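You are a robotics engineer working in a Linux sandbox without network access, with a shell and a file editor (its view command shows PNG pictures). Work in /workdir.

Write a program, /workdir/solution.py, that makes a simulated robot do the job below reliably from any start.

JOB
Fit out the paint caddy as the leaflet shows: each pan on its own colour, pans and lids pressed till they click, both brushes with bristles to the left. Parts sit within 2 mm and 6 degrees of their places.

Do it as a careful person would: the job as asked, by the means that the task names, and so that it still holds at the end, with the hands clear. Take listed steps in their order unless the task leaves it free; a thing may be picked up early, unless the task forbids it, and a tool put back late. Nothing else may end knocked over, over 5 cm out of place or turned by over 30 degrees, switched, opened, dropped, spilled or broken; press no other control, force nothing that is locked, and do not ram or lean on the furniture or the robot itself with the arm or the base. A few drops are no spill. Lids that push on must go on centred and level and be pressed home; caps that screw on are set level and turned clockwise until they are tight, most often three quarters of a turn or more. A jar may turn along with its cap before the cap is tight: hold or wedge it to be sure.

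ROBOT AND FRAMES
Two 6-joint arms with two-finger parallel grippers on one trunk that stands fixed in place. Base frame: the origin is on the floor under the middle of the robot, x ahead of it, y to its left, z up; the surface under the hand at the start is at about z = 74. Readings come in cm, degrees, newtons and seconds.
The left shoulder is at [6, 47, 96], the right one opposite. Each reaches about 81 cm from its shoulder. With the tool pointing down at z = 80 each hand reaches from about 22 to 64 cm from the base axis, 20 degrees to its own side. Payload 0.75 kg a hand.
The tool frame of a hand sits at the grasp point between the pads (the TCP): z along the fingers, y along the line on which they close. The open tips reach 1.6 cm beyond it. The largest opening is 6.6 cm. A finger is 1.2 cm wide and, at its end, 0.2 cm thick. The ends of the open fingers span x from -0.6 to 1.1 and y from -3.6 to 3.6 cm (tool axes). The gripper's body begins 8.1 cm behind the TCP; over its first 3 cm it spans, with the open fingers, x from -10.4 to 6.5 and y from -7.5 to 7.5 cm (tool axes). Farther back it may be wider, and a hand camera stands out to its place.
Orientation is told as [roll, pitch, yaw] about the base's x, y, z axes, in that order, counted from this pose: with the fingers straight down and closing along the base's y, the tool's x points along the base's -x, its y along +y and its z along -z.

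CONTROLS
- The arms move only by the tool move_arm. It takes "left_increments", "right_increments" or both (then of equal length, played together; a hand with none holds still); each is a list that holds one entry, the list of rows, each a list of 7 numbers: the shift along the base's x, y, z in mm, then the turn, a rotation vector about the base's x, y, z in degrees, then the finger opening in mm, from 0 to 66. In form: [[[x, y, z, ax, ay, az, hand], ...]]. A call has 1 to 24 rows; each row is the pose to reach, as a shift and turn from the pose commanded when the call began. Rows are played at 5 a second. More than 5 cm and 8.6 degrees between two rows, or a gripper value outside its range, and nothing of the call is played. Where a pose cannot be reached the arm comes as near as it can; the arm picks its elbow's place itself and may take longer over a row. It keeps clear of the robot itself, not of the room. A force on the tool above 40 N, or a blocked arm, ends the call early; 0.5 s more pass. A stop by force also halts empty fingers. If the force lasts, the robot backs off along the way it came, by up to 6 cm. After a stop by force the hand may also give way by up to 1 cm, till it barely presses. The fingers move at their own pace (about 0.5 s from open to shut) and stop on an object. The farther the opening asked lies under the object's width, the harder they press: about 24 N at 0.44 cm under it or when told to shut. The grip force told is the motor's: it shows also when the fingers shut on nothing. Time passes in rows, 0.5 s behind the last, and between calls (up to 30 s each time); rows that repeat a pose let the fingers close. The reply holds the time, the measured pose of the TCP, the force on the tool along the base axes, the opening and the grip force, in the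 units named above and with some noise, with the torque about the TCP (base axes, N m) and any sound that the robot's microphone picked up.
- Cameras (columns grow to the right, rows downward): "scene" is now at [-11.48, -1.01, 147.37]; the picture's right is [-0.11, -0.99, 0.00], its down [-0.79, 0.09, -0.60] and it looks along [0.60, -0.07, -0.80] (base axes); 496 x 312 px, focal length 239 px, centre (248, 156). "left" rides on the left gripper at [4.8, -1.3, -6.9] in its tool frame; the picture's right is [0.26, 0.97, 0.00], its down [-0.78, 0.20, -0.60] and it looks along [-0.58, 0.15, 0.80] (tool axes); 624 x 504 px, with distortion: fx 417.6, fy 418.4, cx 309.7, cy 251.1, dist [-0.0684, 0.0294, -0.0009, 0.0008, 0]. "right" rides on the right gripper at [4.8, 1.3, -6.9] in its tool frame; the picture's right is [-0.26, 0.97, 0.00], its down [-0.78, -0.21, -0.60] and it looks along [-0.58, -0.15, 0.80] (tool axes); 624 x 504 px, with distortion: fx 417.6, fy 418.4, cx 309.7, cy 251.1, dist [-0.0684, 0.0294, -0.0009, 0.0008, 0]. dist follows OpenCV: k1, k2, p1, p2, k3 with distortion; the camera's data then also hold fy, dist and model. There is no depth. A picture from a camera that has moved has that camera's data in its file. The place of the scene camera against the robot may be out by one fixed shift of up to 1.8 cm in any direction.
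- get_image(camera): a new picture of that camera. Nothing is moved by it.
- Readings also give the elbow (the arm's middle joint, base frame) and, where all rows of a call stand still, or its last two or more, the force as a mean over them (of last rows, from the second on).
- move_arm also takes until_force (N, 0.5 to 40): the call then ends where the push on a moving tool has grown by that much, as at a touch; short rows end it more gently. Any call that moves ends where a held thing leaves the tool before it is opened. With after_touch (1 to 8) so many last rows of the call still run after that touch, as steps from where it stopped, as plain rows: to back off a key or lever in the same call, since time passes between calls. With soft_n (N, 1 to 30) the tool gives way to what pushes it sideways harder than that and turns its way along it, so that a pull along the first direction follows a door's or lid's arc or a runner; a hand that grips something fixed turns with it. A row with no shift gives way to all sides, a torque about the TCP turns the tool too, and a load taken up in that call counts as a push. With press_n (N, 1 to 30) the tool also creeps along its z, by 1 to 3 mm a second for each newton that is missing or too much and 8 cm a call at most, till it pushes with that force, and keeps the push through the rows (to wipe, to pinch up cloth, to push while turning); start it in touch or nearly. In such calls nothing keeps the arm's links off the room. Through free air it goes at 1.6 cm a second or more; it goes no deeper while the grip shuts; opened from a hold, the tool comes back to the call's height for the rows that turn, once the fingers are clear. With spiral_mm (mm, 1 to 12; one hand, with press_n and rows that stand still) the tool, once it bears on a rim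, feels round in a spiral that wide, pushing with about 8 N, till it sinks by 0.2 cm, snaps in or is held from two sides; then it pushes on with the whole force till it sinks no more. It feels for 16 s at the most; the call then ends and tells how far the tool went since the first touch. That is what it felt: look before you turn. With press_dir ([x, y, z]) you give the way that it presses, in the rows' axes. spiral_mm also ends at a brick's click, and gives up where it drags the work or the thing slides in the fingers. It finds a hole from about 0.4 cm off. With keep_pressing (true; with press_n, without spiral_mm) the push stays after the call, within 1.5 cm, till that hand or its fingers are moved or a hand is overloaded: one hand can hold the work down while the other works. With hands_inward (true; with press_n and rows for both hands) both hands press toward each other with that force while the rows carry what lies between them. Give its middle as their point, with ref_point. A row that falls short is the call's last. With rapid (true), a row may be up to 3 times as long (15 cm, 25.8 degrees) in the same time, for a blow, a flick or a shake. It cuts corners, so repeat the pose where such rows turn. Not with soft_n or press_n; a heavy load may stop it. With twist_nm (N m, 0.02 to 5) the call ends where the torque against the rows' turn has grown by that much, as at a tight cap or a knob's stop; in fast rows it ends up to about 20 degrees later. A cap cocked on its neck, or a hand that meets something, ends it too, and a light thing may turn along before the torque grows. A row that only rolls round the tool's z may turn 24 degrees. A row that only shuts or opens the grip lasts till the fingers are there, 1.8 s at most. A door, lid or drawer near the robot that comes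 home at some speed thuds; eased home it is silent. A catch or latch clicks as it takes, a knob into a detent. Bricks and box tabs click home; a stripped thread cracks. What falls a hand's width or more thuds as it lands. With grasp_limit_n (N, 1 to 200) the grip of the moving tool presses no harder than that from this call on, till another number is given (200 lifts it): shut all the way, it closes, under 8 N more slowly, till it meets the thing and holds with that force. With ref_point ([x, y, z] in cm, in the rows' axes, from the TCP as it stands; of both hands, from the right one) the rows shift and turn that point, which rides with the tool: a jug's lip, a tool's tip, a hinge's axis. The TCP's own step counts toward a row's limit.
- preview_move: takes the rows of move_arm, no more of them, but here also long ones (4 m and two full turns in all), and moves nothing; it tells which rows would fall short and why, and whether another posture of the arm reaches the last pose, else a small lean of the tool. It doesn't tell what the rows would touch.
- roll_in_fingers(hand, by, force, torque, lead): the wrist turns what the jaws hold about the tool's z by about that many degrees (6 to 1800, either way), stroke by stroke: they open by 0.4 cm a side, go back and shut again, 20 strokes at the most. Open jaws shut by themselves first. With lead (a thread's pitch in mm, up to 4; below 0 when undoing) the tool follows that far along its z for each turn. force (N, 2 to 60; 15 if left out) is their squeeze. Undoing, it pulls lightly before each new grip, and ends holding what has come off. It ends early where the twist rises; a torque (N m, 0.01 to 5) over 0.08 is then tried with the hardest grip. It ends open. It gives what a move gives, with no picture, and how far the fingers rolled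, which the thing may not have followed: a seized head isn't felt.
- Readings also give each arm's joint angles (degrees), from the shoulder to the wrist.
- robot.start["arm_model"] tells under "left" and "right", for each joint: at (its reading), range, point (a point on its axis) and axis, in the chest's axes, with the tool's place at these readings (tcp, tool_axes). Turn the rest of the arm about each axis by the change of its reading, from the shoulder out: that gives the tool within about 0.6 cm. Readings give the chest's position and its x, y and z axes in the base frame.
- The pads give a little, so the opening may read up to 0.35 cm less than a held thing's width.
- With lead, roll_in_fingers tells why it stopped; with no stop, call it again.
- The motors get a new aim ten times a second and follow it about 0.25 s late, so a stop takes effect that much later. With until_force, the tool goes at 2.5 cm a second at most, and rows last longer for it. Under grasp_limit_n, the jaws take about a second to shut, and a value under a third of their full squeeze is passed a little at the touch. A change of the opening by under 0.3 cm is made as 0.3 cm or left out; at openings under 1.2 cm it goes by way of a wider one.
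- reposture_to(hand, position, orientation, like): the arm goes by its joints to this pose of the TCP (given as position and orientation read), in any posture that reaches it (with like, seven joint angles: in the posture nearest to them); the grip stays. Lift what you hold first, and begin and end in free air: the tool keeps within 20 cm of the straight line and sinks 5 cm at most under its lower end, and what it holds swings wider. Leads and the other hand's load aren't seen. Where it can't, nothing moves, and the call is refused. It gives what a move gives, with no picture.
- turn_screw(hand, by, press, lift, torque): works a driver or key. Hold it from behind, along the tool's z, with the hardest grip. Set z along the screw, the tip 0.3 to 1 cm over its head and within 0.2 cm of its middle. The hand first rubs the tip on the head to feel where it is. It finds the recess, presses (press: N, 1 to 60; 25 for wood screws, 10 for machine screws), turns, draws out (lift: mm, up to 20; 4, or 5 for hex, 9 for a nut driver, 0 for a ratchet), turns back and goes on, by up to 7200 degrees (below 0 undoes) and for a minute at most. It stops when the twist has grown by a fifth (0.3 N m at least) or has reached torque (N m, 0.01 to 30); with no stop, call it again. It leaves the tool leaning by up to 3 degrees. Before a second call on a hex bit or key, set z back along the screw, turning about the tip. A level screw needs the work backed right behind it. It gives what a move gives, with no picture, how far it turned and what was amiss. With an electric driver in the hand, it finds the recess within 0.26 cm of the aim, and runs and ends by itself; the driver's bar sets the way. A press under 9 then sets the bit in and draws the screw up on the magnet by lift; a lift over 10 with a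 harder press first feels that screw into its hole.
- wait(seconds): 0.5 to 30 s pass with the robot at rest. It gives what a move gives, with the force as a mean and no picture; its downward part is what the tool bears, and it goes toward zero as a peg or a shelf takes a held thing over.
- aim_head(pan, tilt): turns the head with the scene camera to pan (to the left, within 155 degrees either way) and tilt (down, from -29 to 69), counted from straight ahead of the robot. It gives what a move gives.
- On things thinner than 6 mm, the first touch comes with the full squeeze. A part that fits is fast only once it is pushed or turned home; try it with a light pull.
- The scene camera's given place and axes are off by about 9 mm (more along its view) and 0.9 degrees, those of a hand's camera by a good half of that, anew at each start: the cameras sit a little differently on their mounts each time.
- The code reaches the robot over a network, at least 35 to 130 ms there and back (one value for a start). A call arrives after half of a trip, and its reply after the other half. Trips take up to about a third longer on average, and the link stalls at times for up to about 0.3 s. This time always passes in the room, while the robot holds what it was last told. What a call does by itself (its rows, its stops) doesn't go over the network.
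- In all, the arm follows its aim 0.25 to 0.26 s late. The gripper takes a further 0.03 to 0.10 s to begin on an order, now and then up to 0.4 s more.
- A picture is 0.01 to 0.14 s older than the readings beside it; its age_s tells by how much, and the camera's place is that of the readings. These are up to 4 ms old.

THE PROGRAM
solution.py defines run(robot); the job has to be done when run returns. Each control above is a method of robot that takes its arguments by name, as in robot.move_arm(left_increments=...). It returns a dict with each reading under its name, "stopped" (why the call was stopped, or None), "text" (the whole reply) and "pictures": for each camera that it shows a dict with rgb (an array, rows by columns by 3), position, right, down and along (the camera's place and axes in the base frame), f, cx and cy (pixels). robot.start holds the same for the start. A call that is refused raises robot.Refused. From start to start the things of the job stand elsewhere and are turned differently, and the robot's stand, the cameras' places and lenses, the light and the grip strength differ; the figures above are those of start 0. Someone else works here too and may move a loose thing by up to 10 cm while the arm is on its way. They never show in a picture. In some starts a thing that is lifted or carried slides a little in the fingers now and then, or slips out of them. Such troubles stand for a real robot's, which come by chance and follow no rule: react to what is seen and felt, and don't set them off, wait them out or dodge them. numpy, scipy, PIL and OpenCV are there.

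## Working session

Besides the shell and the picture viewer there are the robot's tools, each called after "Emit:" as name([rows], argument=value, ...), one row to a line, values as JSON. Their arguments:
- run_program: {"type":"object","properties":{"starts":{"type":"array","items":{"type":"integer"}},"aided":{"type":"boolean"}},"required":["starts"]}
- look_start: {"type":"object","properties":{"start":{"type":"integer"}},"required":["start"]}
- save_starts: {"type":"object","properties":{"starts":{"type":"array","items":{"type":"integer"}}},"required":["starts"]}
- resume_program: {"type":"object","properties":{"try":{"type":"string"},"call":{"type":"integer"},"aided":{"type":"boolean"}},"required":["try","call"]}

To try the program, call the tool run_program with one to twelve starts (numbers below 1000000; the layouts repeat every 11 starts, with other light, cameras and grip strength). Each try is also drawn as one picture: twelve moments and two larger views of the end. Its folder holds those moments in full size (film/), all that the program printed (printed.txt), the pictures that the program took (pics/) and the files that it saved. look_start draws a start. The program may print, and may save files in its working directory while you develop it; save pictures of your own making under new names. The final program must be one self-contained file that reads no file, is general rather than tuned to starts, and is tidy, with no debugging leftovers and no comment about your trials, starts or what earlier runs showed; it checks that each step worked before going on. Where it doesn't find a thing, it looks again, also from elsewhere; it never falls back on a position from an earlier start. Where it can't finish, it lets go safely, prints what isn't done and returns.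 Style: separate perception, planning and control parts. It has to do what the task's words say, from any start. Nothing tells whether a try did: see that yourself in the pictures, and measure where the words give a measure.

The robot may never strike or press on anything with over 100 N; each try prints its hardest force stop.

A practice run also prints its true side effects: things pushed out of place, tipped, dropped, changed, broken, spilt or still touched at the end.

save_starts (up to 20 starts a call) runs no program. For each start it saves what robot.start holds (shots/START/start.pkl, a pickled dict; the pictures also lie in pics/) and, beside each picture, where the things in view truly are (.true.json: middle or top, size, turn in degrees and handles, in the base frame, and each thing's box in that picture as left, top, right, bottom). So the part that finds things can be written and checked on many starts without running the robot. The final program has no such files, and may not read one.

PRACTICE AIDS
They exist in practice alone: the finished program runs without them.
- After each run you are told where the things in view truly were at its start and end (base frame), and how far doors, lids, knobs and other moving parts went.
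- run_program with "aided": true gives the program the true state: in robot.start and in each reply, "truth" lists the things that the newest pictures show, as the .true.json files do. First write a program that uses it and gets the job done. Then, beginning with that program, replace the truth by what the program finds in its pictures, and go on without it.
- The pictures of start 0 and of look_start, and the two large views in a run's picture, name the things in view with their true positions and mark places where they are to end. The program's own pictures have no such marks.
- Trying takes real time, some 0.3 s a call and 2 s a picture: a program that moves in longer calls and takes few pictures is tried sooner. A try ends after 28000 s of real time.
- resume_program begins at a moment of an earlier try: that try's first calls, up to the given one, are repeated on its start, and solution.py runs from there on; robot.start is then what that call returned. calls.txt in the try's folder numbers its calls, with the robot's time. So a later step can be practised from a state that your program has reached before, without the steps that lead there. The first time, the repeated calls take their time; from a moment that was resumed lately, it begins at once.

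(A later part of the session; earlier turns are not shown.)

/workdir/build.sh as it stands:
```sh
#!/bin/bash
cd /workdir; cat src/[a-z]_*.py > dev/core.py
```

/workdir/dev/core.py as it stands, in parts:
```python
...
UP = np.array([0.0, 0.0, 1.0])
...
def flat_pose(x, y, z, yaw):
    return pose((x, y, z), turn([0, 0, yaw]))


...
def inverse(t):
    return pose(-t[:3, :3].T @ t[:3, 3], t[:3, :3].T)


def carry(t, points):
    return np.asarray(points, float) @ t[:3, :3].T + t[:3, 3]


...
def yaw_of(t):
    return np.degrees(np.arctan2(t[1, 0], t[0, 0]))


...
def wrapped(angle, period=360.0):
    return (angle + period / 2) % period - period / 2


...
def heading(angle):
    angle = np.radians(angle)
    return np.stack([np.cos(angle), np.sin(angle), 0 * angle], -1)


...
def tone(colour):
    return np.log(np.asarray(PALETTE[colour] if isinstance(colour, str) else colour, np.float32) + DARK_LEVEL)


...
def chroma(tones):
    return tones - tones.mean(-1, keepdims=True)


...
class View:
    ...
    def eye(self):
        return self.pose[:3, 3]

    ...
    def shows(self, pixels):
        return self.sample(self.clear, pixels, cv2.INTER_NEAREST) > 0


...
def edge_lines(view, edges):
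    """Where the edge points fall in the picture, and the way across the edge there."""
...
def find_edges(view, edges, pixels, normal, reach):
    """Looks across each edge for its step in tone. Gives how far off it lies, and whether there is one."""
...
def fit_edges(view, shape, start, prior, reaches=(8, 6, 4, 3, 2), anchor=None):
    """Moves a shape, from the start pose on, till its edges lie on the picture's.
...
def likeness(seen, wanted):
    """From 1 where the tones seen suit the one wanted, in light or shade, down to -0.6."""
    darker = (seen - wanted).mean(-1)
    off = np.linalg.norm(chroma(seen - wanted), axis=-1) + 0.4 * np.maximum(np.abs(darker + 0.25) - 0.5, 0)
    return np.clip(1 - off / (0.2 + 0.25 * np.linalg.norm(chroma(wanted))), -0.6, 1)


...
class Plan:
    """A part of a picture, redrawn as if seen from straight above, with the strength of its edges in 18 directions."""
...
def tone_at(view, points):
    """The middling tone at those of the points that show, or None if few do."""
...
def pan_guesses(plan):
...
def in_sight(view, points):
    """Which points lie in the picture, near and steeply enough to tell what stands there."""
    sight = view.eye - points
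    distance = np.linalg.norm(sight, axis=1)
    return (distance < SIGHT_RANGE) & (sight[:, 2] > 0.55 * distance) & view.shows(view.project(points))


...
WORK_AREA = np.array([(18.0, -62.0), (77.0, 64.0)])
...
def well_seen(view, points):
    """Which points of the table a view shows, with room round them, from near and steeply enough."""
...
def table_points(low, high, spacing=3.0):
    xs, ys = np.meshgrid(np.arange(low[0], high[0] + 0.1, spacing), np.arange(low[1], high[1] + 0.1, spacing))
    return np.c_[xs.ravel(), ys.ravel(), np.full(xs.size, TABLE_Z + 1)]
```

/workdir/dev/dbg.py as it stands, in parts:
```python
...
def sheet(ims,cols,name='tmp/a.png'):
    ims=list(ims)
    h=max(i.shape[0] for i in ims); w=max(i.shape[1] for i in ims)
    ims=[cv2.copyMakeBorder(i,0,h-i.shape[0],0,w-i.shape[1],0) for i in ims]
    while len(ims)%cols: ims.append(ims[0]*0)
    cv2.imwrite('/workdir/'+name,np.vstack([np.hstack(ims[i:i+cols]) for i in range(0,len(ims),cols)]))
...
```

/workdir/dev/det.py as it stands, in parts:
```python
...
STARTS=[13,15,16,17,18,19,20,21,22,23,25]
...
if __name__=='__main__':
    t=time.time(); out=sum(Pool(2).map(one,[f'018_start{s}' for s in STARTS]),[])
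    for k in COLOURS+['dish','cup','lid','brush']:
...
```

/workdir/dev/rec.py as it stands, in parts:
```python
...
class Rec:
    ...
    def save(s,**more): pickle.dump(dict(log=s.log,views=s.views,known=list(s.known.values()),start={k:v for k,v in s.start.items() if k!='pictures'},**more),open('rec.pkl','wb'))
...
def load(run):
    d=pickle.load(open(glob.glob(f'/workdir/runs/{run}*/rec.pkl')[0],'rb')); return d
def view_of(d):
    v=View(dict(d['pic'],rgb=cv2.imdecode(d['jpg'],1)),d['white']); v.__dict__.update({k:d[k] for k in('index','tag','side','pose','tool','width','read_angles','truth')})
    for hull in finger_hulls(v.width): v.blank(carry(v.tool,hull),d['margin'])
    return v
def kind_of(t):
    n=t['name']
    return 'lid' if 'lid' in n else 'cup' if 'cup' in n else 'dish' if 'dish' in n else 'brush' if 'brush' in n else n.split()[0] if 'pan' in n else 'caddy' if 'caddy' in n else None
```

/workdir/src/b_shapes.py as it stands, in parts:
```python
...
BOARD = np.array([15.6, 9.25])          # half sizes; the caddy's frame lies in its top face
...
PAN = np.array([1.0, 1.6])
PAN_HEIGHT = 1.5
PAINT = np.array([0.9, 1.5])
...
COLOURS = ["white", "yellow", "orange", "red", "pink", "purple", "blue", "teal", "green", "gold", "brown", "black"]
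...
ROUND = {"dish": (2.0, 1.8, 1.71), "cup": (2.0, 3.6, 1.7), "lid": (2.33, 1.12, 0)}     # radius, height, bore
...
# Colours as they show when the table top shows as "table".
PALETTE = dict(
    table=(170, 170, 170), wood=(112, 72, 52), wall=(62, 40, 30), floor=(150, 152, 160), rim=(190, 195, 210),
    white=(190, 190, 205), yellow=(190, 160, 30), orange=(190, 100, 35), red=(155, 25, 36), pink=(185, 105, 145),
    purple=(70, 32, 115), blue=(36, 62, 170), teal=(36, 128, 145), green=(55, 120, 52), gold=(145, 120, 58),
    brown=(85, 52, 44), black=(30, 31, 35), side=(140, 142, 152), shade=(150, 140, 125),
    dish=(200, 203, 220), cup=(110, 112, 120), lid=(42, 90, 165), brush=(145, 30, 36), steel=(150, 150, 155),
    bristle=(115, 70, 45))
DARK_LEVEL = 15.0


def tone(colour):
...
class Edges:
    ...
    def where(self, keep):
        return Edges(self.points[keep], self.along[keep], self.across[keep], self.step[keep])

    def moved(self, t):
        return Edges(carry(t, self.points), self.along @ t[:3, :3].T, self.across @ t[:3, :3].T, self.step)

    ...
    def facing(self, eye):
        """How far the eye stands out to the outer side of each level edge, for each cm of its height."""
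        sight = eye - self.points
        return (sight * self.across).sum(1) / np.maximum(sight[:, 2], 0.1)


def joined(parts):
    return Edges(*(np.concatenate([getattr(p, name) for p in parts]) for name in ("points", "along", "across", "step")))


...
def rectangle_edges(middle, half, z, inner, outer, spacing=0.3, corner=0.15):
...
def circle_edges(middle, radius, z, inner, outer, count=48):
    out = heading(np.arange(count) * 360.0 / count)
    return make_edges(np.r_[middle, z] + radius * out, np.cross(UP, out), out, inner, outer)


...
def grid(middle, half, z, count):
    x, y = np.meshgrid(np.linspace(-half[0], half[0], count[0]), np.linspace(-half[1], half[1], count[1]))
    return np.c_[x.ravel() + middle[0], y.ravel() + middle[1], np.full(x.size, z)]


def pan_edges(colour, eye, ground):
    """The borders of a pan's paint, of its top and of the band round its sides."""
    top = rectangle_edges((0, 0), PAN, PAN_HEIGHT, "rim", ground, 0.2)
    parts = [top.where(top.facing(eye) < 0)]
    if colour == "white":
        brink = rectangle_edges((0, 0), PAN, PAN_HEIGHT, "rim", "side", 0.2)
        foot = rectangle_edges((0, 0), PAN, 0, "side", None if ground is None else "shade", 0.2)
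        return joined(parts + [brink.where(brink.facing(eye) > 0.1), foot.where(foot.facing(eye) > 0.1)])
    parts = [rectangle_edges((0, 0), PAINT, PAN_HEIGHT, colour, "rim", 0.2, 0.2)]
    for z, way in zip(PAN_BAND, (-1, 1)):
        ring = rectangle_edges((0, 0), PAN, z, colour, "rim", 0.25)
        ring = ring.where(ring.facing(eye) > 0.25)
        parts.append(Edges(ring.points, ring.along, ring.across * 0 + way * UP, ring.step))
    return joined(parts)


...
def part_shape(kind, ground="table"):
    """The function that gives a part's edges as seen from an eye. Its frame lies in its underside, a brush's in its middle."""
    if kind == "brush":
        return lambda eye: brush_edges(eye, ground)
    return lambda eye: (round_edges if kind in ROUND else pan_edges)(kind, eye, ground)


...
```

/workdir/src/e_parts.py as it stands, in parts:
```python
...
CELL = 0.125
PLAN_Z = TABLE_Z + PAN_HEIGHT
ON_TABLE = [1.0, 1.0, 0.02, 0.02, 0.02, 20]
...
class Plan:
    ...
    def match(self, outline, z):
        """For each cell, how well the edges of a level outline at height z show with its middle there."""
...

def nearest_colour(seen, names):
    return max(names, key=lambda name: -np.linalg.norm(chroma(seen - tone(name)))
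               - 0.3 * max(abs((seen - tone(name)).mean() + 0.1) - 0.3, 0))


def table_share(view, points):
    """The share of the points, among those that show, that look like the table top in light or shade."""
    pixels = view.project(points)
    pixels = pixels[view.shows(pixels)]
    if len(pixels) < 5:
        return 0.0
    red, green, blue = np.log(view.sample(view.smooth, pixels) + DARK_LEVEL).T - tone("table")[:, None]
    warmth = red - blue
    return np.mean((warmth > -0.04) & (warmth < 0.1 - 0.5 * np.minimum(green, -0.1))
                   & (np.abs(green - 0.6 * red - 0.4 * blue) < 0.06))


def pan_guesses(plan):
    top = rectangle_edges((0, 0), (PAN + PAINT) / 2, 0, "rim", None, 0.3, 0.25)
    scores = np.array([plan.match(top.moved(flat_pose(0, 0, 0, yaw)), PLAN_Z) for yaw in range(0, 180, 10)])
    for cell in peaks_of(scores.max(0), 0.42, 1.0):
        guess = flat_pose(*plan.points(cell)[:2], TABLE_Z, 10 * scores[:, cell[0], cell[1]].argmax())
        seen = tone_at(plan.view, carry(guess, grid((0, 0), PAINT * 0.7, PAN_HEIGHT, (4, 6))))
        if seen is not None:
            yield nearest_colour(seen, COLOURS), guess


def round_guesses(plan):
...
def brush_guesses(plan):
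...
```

```bash
cd /workdir && python - <<'E'
s=open('src/b_shapes.py').read()
s=s.replace('''    parts = [rectangle_edges((0, 0), PAINT, PAN_HEIGHT, colour, "rim", 0.2, 0.2)]
''','''    parts = [rectangle_edges((0, 0), PAINT - BLOOM * (np.linalg.norm(eye) - 10), PAN_HEIGHT, colour, "rim", 0.2, 0.2)]
''')
s=s.replace('DARK_LEVEL = 15.0\n','DARK_LEVEL = 15.0\nBLOOM = 0.002                           # how far a pan\'s bright rim seems to spread, for each cm it is away\n')
open('src/b_shapes.py','w').write(s)
E
./build.sh; cat > tmp/t.py <<'E'
import sys; sys.path.insert(0,'dev')
from det import *
def f(s):
    rows=[]
    d=load(f'018_start{s}'); C=d['C']
    for x in d['views']:
        if x['side']!='left' or x['tag']=='calib': continue
        v=view_of(x); pts=table_points(*WORK_AREA,1.5); pts=pts[in_sight(v,pts)]
        plan=Plan(v,pts[:,:2].min(0),pts[:,:2].max(0)); gs=list(pan_guesses(plan))
        for t in v.truth:
            k=kind_of(t); c=np.array(t['centre'])
            if k not in COLOURS or not in_sight(v,c[None])[0]: continue
            m=[g for g in gs if np.linalg.norm((g[1][:3,3]-c)[:2])<1.0 and abs(wrapped(yaw_of(g[1])-t['yaw'],180))<12]
            if m: rows.append((s,v.index,COLOURS.index(k),np.linalg.norm(v.eye-c),*(np.exp(tone_at(v,carry(m[0][1],grid((0,0),PAINT*.7,1.5,(4,6)))))-15)))
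    return rows
r=np.array(sum(Pool(2).map(f,STARTS),[])); np.save('tmp/cols.npy',r)
im=np.zeros((12*40,1900,3),np.uint8)
for c in range(12):
    x=r[r[:,2]==c]; x=x[np.argsort(x[:,4:].sum(1))]
    print(COLOURS[c],len(x),[x[int(q*(len(x)-1)),4:].round().astype(int).tolist() for q in(0,.05,.15,.3,.5,.7,.9,1)] if len(x) else '')
E
python tmp/t.py
```

```text
white 39 [[122, 121, 125], [136, 134, 139], [152, 151, 156], [171, 177, 197], [202, 207, 232], [208, 215, 237], [216, 224, 249], [234, 240, 267]]
yellow 37 [[133, 106, 11], [132, 106, 14], [154, 129, 16], [187, 166, 30], [195, 173, 47], [218, 192, 40], [225, 199, 58], [218, 198, 111]]
orange 22 [[143, 72, 22], [148, 73, 24], [161, 89, 30], [182, 96, 30], [188, 101, 34], [188, 103, 35], [203, 110, 39], [210, 112, 41]]
red 33 [[88, 20, 18], [106, 22, 19], [109, 26, 24], [127, 31, 29], [143, 37, 42], [160, 39, 40], [160, 45, 50], [186, 46, 49]]
pink 27 [[133, 73, 93], [134, 74, 99], [138, 78, 103], [141, 80, 105], [171, 102, 148], [193, 116, 168], [199, 125, 178], [220, 132, 189]]
purple 25 [[61, 36, 89], [64, 38, 96], [66, 39, 96], [78, 53, 129], [88, 56, 149], [95, 61, 165], [108, 80, 175], [114, 86, 182]]
blue 40 [[26, 38, 92], [30, 41, 92], [32, 47, 111], [34, 54, 139], [43, 65, 164], [43, 70, 180], [50, 78, 190], [61, 87, 205]]
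teal 23 [[49, 44, 43], [60, 55, 51], [31, 87, 95], [39, 114, 132], [38, 120, 140], [38, 127, 152], [40, 131, 153], [116, 116, 116]]
green 39 [[37, 68, 29], [40, 72, 33], [45, 86, 35], [49, 97, 41], [59, 112, 62], [64, 119, 68], [70, 125, 76], [155, 156, 157]]
gold 3 [[68, 62, 53], [68, 62, 53], [68, 62, 53], [68, 62, 53], [112, 85, 32], [112, 85, 32], [112, 85, 32], [117, 90, 37]]
brown 2 [[91, 62, 52], [91, 62, 52], [91, 62, 52], [91, 62, 52], [91, 62, 52], [91, 62, 52], [91, 62, 52], [153, 153, 150]]
black 0 
```

```bash
cd /workdir && python - <<'E'
s=open('src/b_shapes.py').read()
a=s.index('PALETTE = dict('); b=s.index('DARK_LEVEL =')
s=s[:a]+'''PALETTE = dict(
    table=(170, 170, 170), wood=(112, 72, 52), wall=(62, 40, 30), floor=(150, 152, 160), rim=(190, 195, 210),
    white=(195, 200, 220), yellow=(198, 172, 30), orange=(188, 101, 34), red=(152, 32, 37), pink=(188, 111, 158),
    purple=(82, 46, 138), blue=(40, 64, 170), teal=(37, 125, 147), green=(58, 116, 60), gold=(148, 122, 56),
    brown=(86, 55, 46), black=(30, 31, 35), side=(140, 142, 152), shade=(150, 140, 125),
    dish=(200, 203, 220), cup=(110, 112, 120), lid=(42, 90, 165), brush=(145, 30, 36), steel=(150, 150, 155),
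    bristle=(115, 70, 45))
SHADOW = np.array([0.68, 0.63, 0.54])   # what a full shadow leaves of red, green and blue
'''+s[b:]
open('src/b_shapes.py','w').write(s)
s=open('src/e_parts.py').read()
a=s.index('def nearest_colour'); b=s.index('def table_share')
s=s[:a]+'''def colour_miss(seen, name):
    """How far a tone lies from what a colour looks like in shade, in light or with a sheen on it."""
    colour = np.array(PALETTE[name], float)
    shaded = colour * SHADOW ** np.linspace(0, 1.5, 7)[:, None]
    shiny = (colour ** 2.2 + np.linspace(0, 0.6, 7)[:, None] ** 2.2 * np.array(PALETTE["white"]) ** 2.2) ** (1 / 2.2)
    miss = seen - np.log(np.r_[shaded, shiny] + DARK_LEVEL)
    return np.min(np.linalg.norm(chroma(miss), axis=1) + 0.5 * np.maximum(np.abs(miss.mean(1)) - 0.08, 0))


def paint_colour(view, pan):
    """The colour of the paint in a pan at this pose, if it shows plainly."""
    seen = tone_at(view, carry(pan, grid((0, 0), PAINT * 0.7, PAN_HEIGHT, (4, 6))))
    if seen is None:
        return None
    miss, colour = min((colour_miss(seen, colour), colour) for colour in COLOURS)
    return colour if miss < 0.2 else None


'''+s[b:]
s=s.replace('''        seen = tone_at(plan.view, carry(guess, grid((0, 0), PAINT * 0.7, PAN_HEIGHT, (4, 6))))
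        if seen is not None:
            yield nearest_colour(seen, COLOURS), guess
''','''        colour = paint_colour(plan.view, guess)
        if colour:
            yield colour, guess
''')
open('src/e_parts.py','w').write(s)
E
./build.sh; cat > tmp/t.py <<'E'
import sys; sys.path.insert(0,'dev')
from det import *
r=np.load('tmp/cols.npy'); m=[]
for x in r:
    seen=np.log(x[4:]+15); ms=sorted((colour_miss(seen,c),c) for c in COLOURS); k=COLOURS[int(x[2])]
    if ms[0][1]!=k or ms[1][0]-ms[0][0]<.08 or ms[0][0]>.13: print(x[:2],k,x[4:].round(),[(round(float(a),2),b) for a,b in ms[:2]])
    m.append(ms[0][0])
print(np.percentile(m,[50,90,98]))
E
python tmp/t.py; python dev/det.py FALSE WRONG
```

```text
[13. 21.] yellow [127. 105.  35.] [(0.14, 'gold'), (0.28, 'yellow')]
[13. 23.] white [136. 134. 139.] [(0.04, 'brown'), (0.04, 'white')]
[15. 28.] white [160. 160. 165.] [(0.02, 'white'), (0.09, 'brown')]
[16. 20.] white [122. 121. 125.] [(0.06, 'brown'), (0.06, 'black')]
[16. 20.] red [58. 51. 44.] [(0.23, 'black'), (0.24, 'brown')]
[16. 22.] blue [61. 57. 52.] [(0.17, 'black'), (0.24, 'brown')]
[16. 22.] teal [116. 116. 116.] [(0.07, 'white'), (0.08, 'black')]
[16. 24.] teal [60. 55. 51.] [(0.16, 'black'), (0.24, 'brown')]
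[16. 24.] green [155. 156. 157.] [(0.01, 'white'), (0.08, 'brown')]
[16. 30.] teal [104. 104. 104.] [(0.08, 'black'), (0.09, 'brown')]
[16. 36.] teal [49. 44. 43.] [(0.14, 'black'), (0.33, 'brown')]
[16. 42.] yellow [144. 117.  12.] [(0.18, 'yellow'), (0.51, 'orange')]
[16. 48.] gold [68. 62. 53.] [(0.17, 'white'), (0.19, 'brown')]
[17. 29.] teal [107. 104.  95.] [(0.03, 'white'), (0.09, 'brown')]
[18. 23.] white [145. 145. 148.] [(0.01, 'white'), (0.05, 'brown')]
[18. 25.] white [152. 151. 156.] [(0.02, 'white'), (0.07, 'brown')]
[18. 43.] white [142. 141. 144.] [(0.02, 'white'), (0.05, 'brown')]
[19. 46.] white [149. 144. 143.] [(0.01, 'white'), (0.05, 'brown')]
[19. 46.] yellow [133. 106.  11.] [(0.15, 'yellow'), (0.49, 'orange')]
[19. 58.] brown [153. 153. 150.] [(0.02, 'white'), (0.07, 'brown')]
[20. 31.] white [156. 153. 154.] [(0.01, 'white'), (0.06, 'brown')]
[20. 41.] yellow [143. 117.  11.] [(0.19, 'yellow'), (0.52, 'orange')]
[23. 25.] white [161. 158. 160.] [(0.01, 'white'), (0.08, 'brown')]
[23. 35.] pink [137. 133. 129.] [(0.01, 'white'), (0.06, 'brown')]
[25. 30.] red [117.  32.  31.] [(0.16, 'red'), (0.48, 'brown')]
[25. 34.] yellow [164. 137.  16.] [(0.14, 'yellow'), (0.5, 'orange')]
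[0.03 0.07 0.16]
white   {'ok': 59, 'MISS': 11, 'WRONG': 0, 'FALSE': 50} close miss 0 [0.62 0.67 0.71] false [0.81 0.83 1.  ]
yellow  {'ok': 40, 'MISS': 2, 'WRONG': 1, 'FALSE': 0} close miss 0 [0.6  0.88 1.  ] false []
orange  {'ok': 45, 'MISS': 0, 'WRONG': 0, 'FALSE': 0} close miss 0 [0.76 0.99 1.  ] false []
red     {'ok': 62, 'MISS': 8, 'WRONG': 0, 'FALSE': 1} close miss 1 [0.85 1.   1.  ] false [0.53]
pink    {'ok': 47, 'MISS': 0, 'WRONG': 0, 'FALSE': 0} close miss 0 [0.8  0.89 0.98] false []
purple  {'ok': 41, 'MISS': 0, 'WRONG': 0, 'FALSE': 0} close miss 0 [0.83 1.   1.  ] false []
blue    {'ok': 56, 'MISS': 0, 'WRONG': 0, 'FALSE': 0} close miss 0 [0.67 0.99 1.  ] false []
teal    {'ok': 43, 'MISS': 0, 'WRONG': 0, 'FALSE': 0} close miss 0 [0.87 0.99 1.  ] false []
green   {'ok': 46, 'MISS': 0, 'WRONG': 0, 'FALSE': 0} close miss 0 [0.74 1.   1.  ] false []
gold    {'ok': 47, 'MISS': 0, 'WRONG': 0, 'FALSE': 2} close miss 0 [0.8  0.99 1.  ] false [0.53 0.61]
brown   {'ok': 52, 'MISS': 0, 'WRONG': 0, 'FALSE': 1} close miss 0 [0.85 1.   1.  ] false [0.51]
black   {'ok': 53, 'MISS': 0, 'WRONG': 0, 'FALSE': 0} close miss 0 [0.88 0.99 1.  ] false []
dish    {'ok': 80, 'MISS': 1, 'WRONG': 2, 'FALSE': 1} close miss 1 [0.62 0.76 0.82] false [0.59]
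cup     {'ok': 73, 'MISS': 6, 'WRONG': 2, 'FALSE': 5} close miss 1 [0.55 0.6  0.67] false [0.56 0.61 0.64]
lid     {'ok': 81, 'MISS': 0, 'WRONG': 0, 'FALSE': 2} close miss 0 [0.78 0.86 0.9 ] false [0.61 0.69]
brush   {'ok': 41, 'MISS': 30, 'WRONG': 0, 'FALSE': 0} close miss 6 [0.55 0.62 0.69] false []
52.229920387268066
```

View /workdir/tmp/a.png

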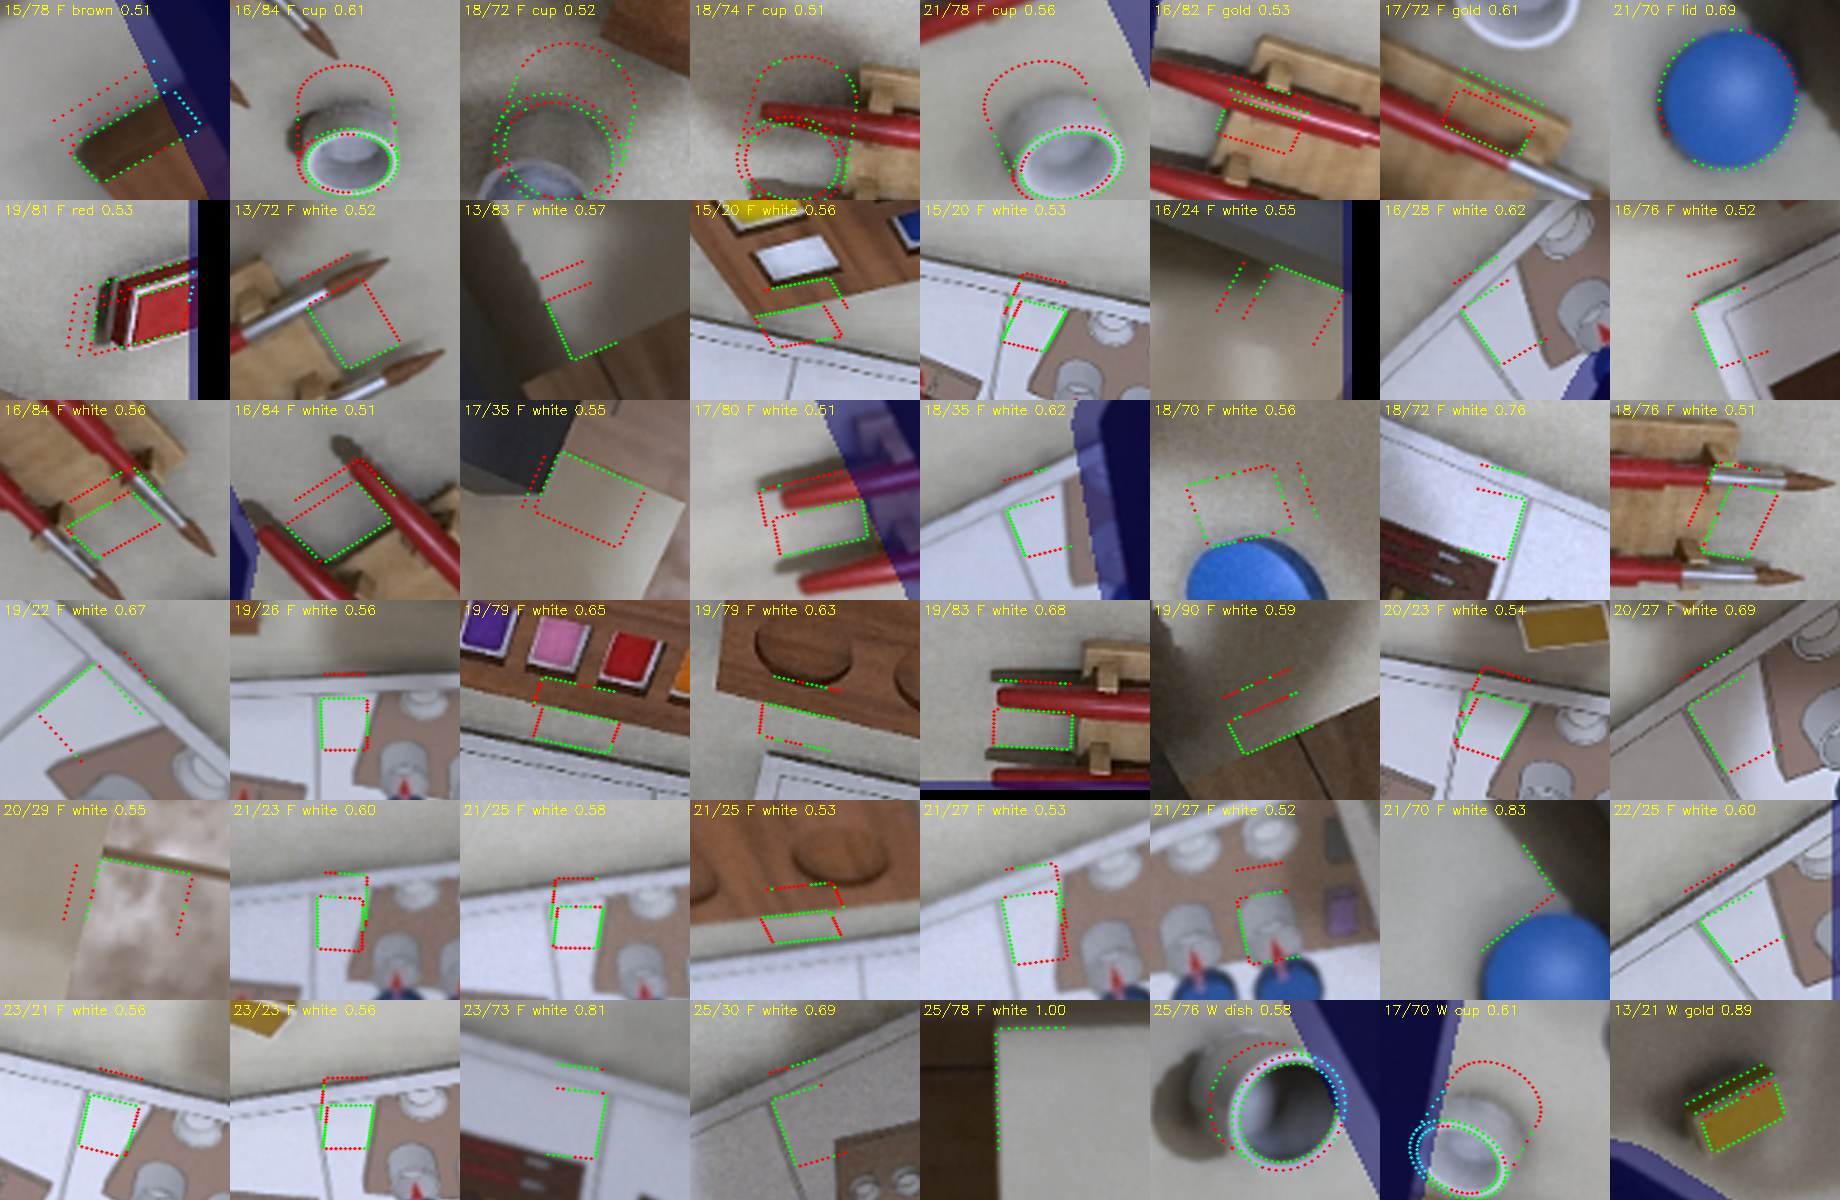

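```bash
cd /workdir && python - <<'E'
s=open('src/b_shapes.py').read()
s=s.replace('brink.where(brink.facing(eye) > 0.1), foot.where(foot.facing(eye) > 0.1)])','brink.where(brink.facing(eye) >= 0), foot.where(foot.facing(eye) > 0.25)])')
s=s.replace('yellow=(198, 172, 30)','yellow=(198, 172, 24)')
open('src/b_shapes.py','w').write(s)
s=open('src/e_parts.py').read()
s=s.replace('np.linspace(0, 0.6, 7)','np.linspace(0, 0.48, 7)').replace('miss < 0.2 else','miss < 0.28 else')
open('src/e_parts.py','w').write(s)
E
./build.sh; cat > tmp/t.py <<'E'
import sys; sys.path.insert(0,'dev')
from det import *
def f(s):
    rows=[]; br=[]
    d=load(f'018_start{s}'); C=d['C']
    for x in d['views']:
        if x['tag']=='calib': continue
        v=view_of(x); pts=table_points(*WORK_AREA,1.5); pts=pts[in_sight(v,pts)]
        plan=Plan(v,pts[:,:2].min(0),pts[:,:2].max(0))
        gs=[g for g in pan_guesses(plan) if g[0]=='white']+[g for g in round_guesses(plan) if g[0]!='lid']
        sc={k:plan.match(joined([circle_edges((0,0),r,0,k,None,36) for r in (2,1.7)]),74+ROUND[k][1]) for k in('cup','dish')}
        sc['white']=np.max([plan.match(rectangle_edges((0,0),(PAN+PAINT)/2,0,'rim',None,.3,.25).moved(flat_pose(0,0,0,y)),PLAN_Z) for y in range(0,180,10)],0)
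        for k,g in gs:
            c=g[:3,3]
            if (np.abs(carry(inverse(C),c)[:2])<BOARD).all() or not in_sight(v,c[None])[0]: continue
            dist=np.linalg.norm(v.eye-c); reach=int(np.clip(120/dist,3,8)); ft=fit_edges(v,part_shape(k),g,ON_TABLE,(reach,(reach+2)//2,2))
            h=1.5 if k=='white' else ROUND[k][1]; p=v.eye+(c+h*UP-v.eye)*(v.eye[2]-PLAN_Z)/(v.eye[2]-74-h); cell=((p[:2]-plan.low)/CELL).round().astype(int)
            ring=c+h/2*UP+np.concatenate([heading(np.arange(24)*15.)*r for r in(3.3,4)]); tb=tone_at(v,ring)
            top=tone_at(v,carry(g,grid((0,0),PAINT*.7,h,(5,5)))); rim=tone_at(v,c+h*UP+1.85*heading(np.arange(24)*15.))
            if tb is None or top is None or rim is None: continue
            near=[(np.linalg.norm((t['centre']-c)[:2]),kind_of(t)) for t in v.truth]; dd,kk=min(near,key=lambda a:a[0])
            rows.append((k,'true' if dd<1.0 and kk==k else 'other' if dd<2.6 and kk in('cup','dish') and kk!=k else 'near' if dd<2.6 and kk==k else 'false',sc[k][tuple(cell)],ft.share,table_share(v,ring),(top-tb)[2]-(top-tb)[0],(rim-tb).mean(),dist,s,v.index))
        for t in v.truth:
            if kind_of(t)=='brush' and well_seen(v,np.array([t['centre']]))[0]:
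                m=[g for k,g in brush_guesses(plan) if np.linalg.norm(g[:3,3]-t['centre'])<2]
                if not m: br.append((s,v.index,'none')); continue
                ft=fit_edges(v,part_shape('brush'),m[0],ON_TABLE,(5,3,2)); e=part_shape('brush')(carry(inverse(ft.pose),v.eye)).moved(ft.pose); px,n=edge_lines(v,e); off,ok=find_edges(v,e,px,n,4); ok&=v.shows(px)
                br.append((s,v.index,round(np.linalg.norm(v.eye-t['centre'])),round(ft.share,2),off[ok].mean().round(2),table_share(v,m[0][:3,3]+8.5*heading(np.arange(24)*15.)).round(1)))
    return rows,br
o=Pool(2).map(f,STARTS); rows=sum([x[0] for x in o],[]); pickle.dump(rows,open('tmp/rows.pkl','wb'))
for k in('white','cup','dish'):
    for w in('true','other','near','false'):
        r=np.array([x[2:] for x in rows if x[:2]==(k,w)])
        if len(r): print(k,w,len(r),*[f'{n} {np.percentile(r[:,i],[2,10,50,90,98])}' for i,n in enumerate(('score','share','table','blue','rim'))])
print([tuple(map(lambda a:a if isinstance(a,str) else float(a),b)) for b in sum([x[1] for x in o],[])])
E
python tmp/t.py | sed 's/\.0,/,/g'
```

```text
white true 38 score [0.55 0.78 0.86 0.91 0.92] share [0.49 0.67 0.76 1.   1.  ] table [0.91 0.97 1.   1.   1.  ] blue [0.05 0.14 0.15 0.17 0.19] rim [-0.24 -0.18 -0.11 -0.04 -0.01]
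white other 154 score [0.43 0.44 0.5  0.57 0.61] share [0.   0.06 0.22 0.4  0.51] table [0.64 0.79 0.9  1.   1.  ] blue [-0.14 -0.07  0.1   0.2   0.24] rim [-0.55 -0.36 -0.12  0.09  0.22]
white near 45 score [0.42 0.43 0.61 0.9  0.92] share [0.   0.01 0.23 0.95 1.  ] table [0.72 0.86 1.   1.   1.  ] blue [-0.12 -0.06  0.1   0.15  0.26] rim [-0.25 -0.15 -0.05  0.03  0.23]
white false 2251 score [0.42 0.43 0.48 0.58 0.64] share [0.   0.1  0.25 0.4  0.53] table [0.15 0.42 0.75 1.   1.  ] blue [-0.23 -0.1   0.01  0.13  0.29] rim [-0.29 -0.17 -0.03  0.12  0.26]
cup true 67 score [0.37 0.59 0.72 0.85 0.89] share [0.35 0.53 0.66 0.9  0.95] table [0.79 0.88 1.   1.   1.  ] blue [0.08 0.13 0.2  0.26 0.36] rim [-0.54 -0.43 -0.25  0.02  0.25]
cup other 98 score [0.28 0.34 0.74 0.83 0.86] share [0.16 0.25 0.54 0.66 0.76] table [0.74 0.83 0.97 1.   1.  ] blue [-0.13 -0.01  0.15  0.17  0.23] rim [-0.35 -0.21  0.11  0.17  0.37]
cup near 69 score [0.27 0.29 0.43 0.69 0.83] share [0.15 0.17 0.32 0.58 0.67] table [0.72 0.78 0.85 1.   1.  ] blue [-0.19 -0.09  0.02  0.21  0.24] rim [-0.34 -0.3  -0.21 -0.04  0.01]
cup false 2399 score [0.27 0.28 0.31 0.45 0.57] share [0.1  0.15 0.26 0.38 0.44] table [0.12 0.47 0.85 1.   1.  ] blue [-0.5  -0.2   0.    0.14  0.24] rim [-0.5  -0.31 -0.07  0.15  0.29]
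dish true 77 score [0.5  0.69 0.82 0.89 0.91] share [0.28 0.66 0.82 0.93 1.  ] table [0.93 1.   1.   1.   1.  ] blue [-0.02  0.04  0.15  0.18  0.22] rim [-0.3  -0.08  0.19  0.24  0.29]
dish other 183 score [0.29 0.38 0.5  0.77 0.86] share [0.07 0.13 0.21 0.4  0.56] table [0.75 0.81 0.92 1.   1.  ] blue [-0.08 -0.03  0.08  0.24  0.35] rim [-0.61 -0.4  -0.24 -0.1   0.08]
dish near 40 score [0.28 0.3  0.43 0.6  0.73] share [0.04 0.08 0.2  0.43 0.68] table [0.76 0.79 0.83 1.   1.  ] blue [-0.16 -0.06  0.1   0.15  0.17] rim [-0.36 -0.31 -0.16  0.07  0.13]
dish false 2788 score [0.26 0.27 0.31 0.43 0.57] share [0.04 0.07 0.15 0.24 0.31] table [0.1  0.41 0.83 1.   1.  ] blue [-0.5  -0.21  0.    0.15  0.28] rim [-0.46 -0.29 -0.05  0.18  0.31]
[(13, 70, 49, 0.68, 1.07, 0.9), (13, 70, 52, 0.74, 0.61, 1.0), (13, 72, 43, 0.78, 0.33, 1.0), (13, 72, 46, 0.74, 0.71, 1.0), (13, 76, 51, 0.6, 0.76, 0.9), (13, 76, 53, 0.63, 0.84, 1.0), (13, 97, 15, 0.74, -0.07, 1.0), (13, 97, 17, 0.72, -0.22, 0.9), (15, 64, 'none'), (15, 64, 'none'), (15, 70, 'none'), (15, 90, 16, 0.26, -0.47, 0.9), (15, 90, 19, 0.68, -0.28, 1.0), (16, 82, 49, 0.62, 0.95, 1.0), (16, 82, 'none'), (16, 84, 'none'), (16, 84, 'none'), (16, 102, 16, 0.54, -0.04, 1.0), (16, 102, 17, 0.82, 0.08, 1.0), (17, 72, 44, 0.66, 0.45, 1.0), (17, 72, 'none'), (17, 74, 'none'), (17, 96, 'none'), (18, 72, 43, 0.88, 0.27, 1.0), (18, 74, 50, 0.71, 0.73, 1.0), (18, 74, 53, 0.73, 0.82, 1.0), (18, 76, 49, 0.64, 1, 1.0), (18, 76, 51, 0.6, 0.9, 1.0), (18, 95, 'none'), (18, 95, 16, 0.88, -0.19, 1.0), (19, 81, 47, 0.73, 0.8, 0.8), (19, 81, 49, 0.73, 0.85, 0.9), (19, 104, 'none'), (19, 104, 18, 0.74, -0.18, 1.0), (20, 70, 39, 0.91, 0.12, 1.0), (20, 70, 41, 0.86, 0.02, 1.0), (20, 72, 'none'), (20, 72, 'none'), (20, 74, 'none'), (20, 74, 'none'), (20, 95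, 16, 0.38, -0.31, 1.0), (20, 95, 17, 0.65, -0.35, 1.0), (21, 74, 46, 0.59, 1.37, 1.0), (21, 74, 'none'), (21, 76, 'none'), (21, 76, 'none'), (21, 94, 15, 0.55, 0.02, 1.0), (21, 94, 16, 0.88, 0.26, 1.0), (22, 72, 'none'), (22, 72, 45, 0.8, 0.34, 1.0), (22, 74, 'none'), (22, 95, 'none'), (22, 95, 18, 0.87, -0.11, 1.0), (23, 73, 45, 0.67, -0.05, 1.0), (23, 73, 47, 0.69, 0.31, 1.0), (23, 75, 'none'), (23, 77, 'none'), (23, 79, 'none'), (23, 79, 51, 0.62, 1.02, 1.0), (23, 95, 17, 0.69, 0.2, 1.0), (23, 95, 19, 0.55, -0.11, 1.0), (25, 72, 'none'), (25, 72, 'none'), (25, 74, 'none'), (25, 74, 'none')]
```

```bash
cd /workdir && cat > tmp/t.py <<'E'
import sys; sys.path.insert(0,'dev')
from det import *
ims=[]
for s,i in((15,64),(20,72),(25,72),(16,84),(17,96),(22,95),(15,90),(20,95)):
    d=load(f'018_start{s}'); v=view_of([x for x in d['views'] if x['index']==i][0]); c=np.mean([t['centre'] for t in v.truth if kind_of(t)=='brush'],0)
    plan=Plan(v,c[:2]-7,c[:2]+7); lk=likeness(plan.tones,tone('brush'))
    red=plan.tones[...,0]-plan.tones[...,1]-np.maximum(plan.tones[...,1]-plan.tones[...,2],0)
    im=np.clip(np.exp(plan.tones)-15,0,255).astype(np.uint8)[:,:,::-1]
    ims+= [cv2.resize(x,None,fx=1.8,fy=1.8) for x in(im,np.dstack([(lk>.1)*255]*3).astype(np.uint8),np.dstack([np.clip(red*200,0,255)]*3).astype(np.uint8))]
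    t=[t for t in v.truth if kind_of(t)=='brush'][0]
sheet(ims,6)
E
python tmp/t.py
```

```text
(no output)
```

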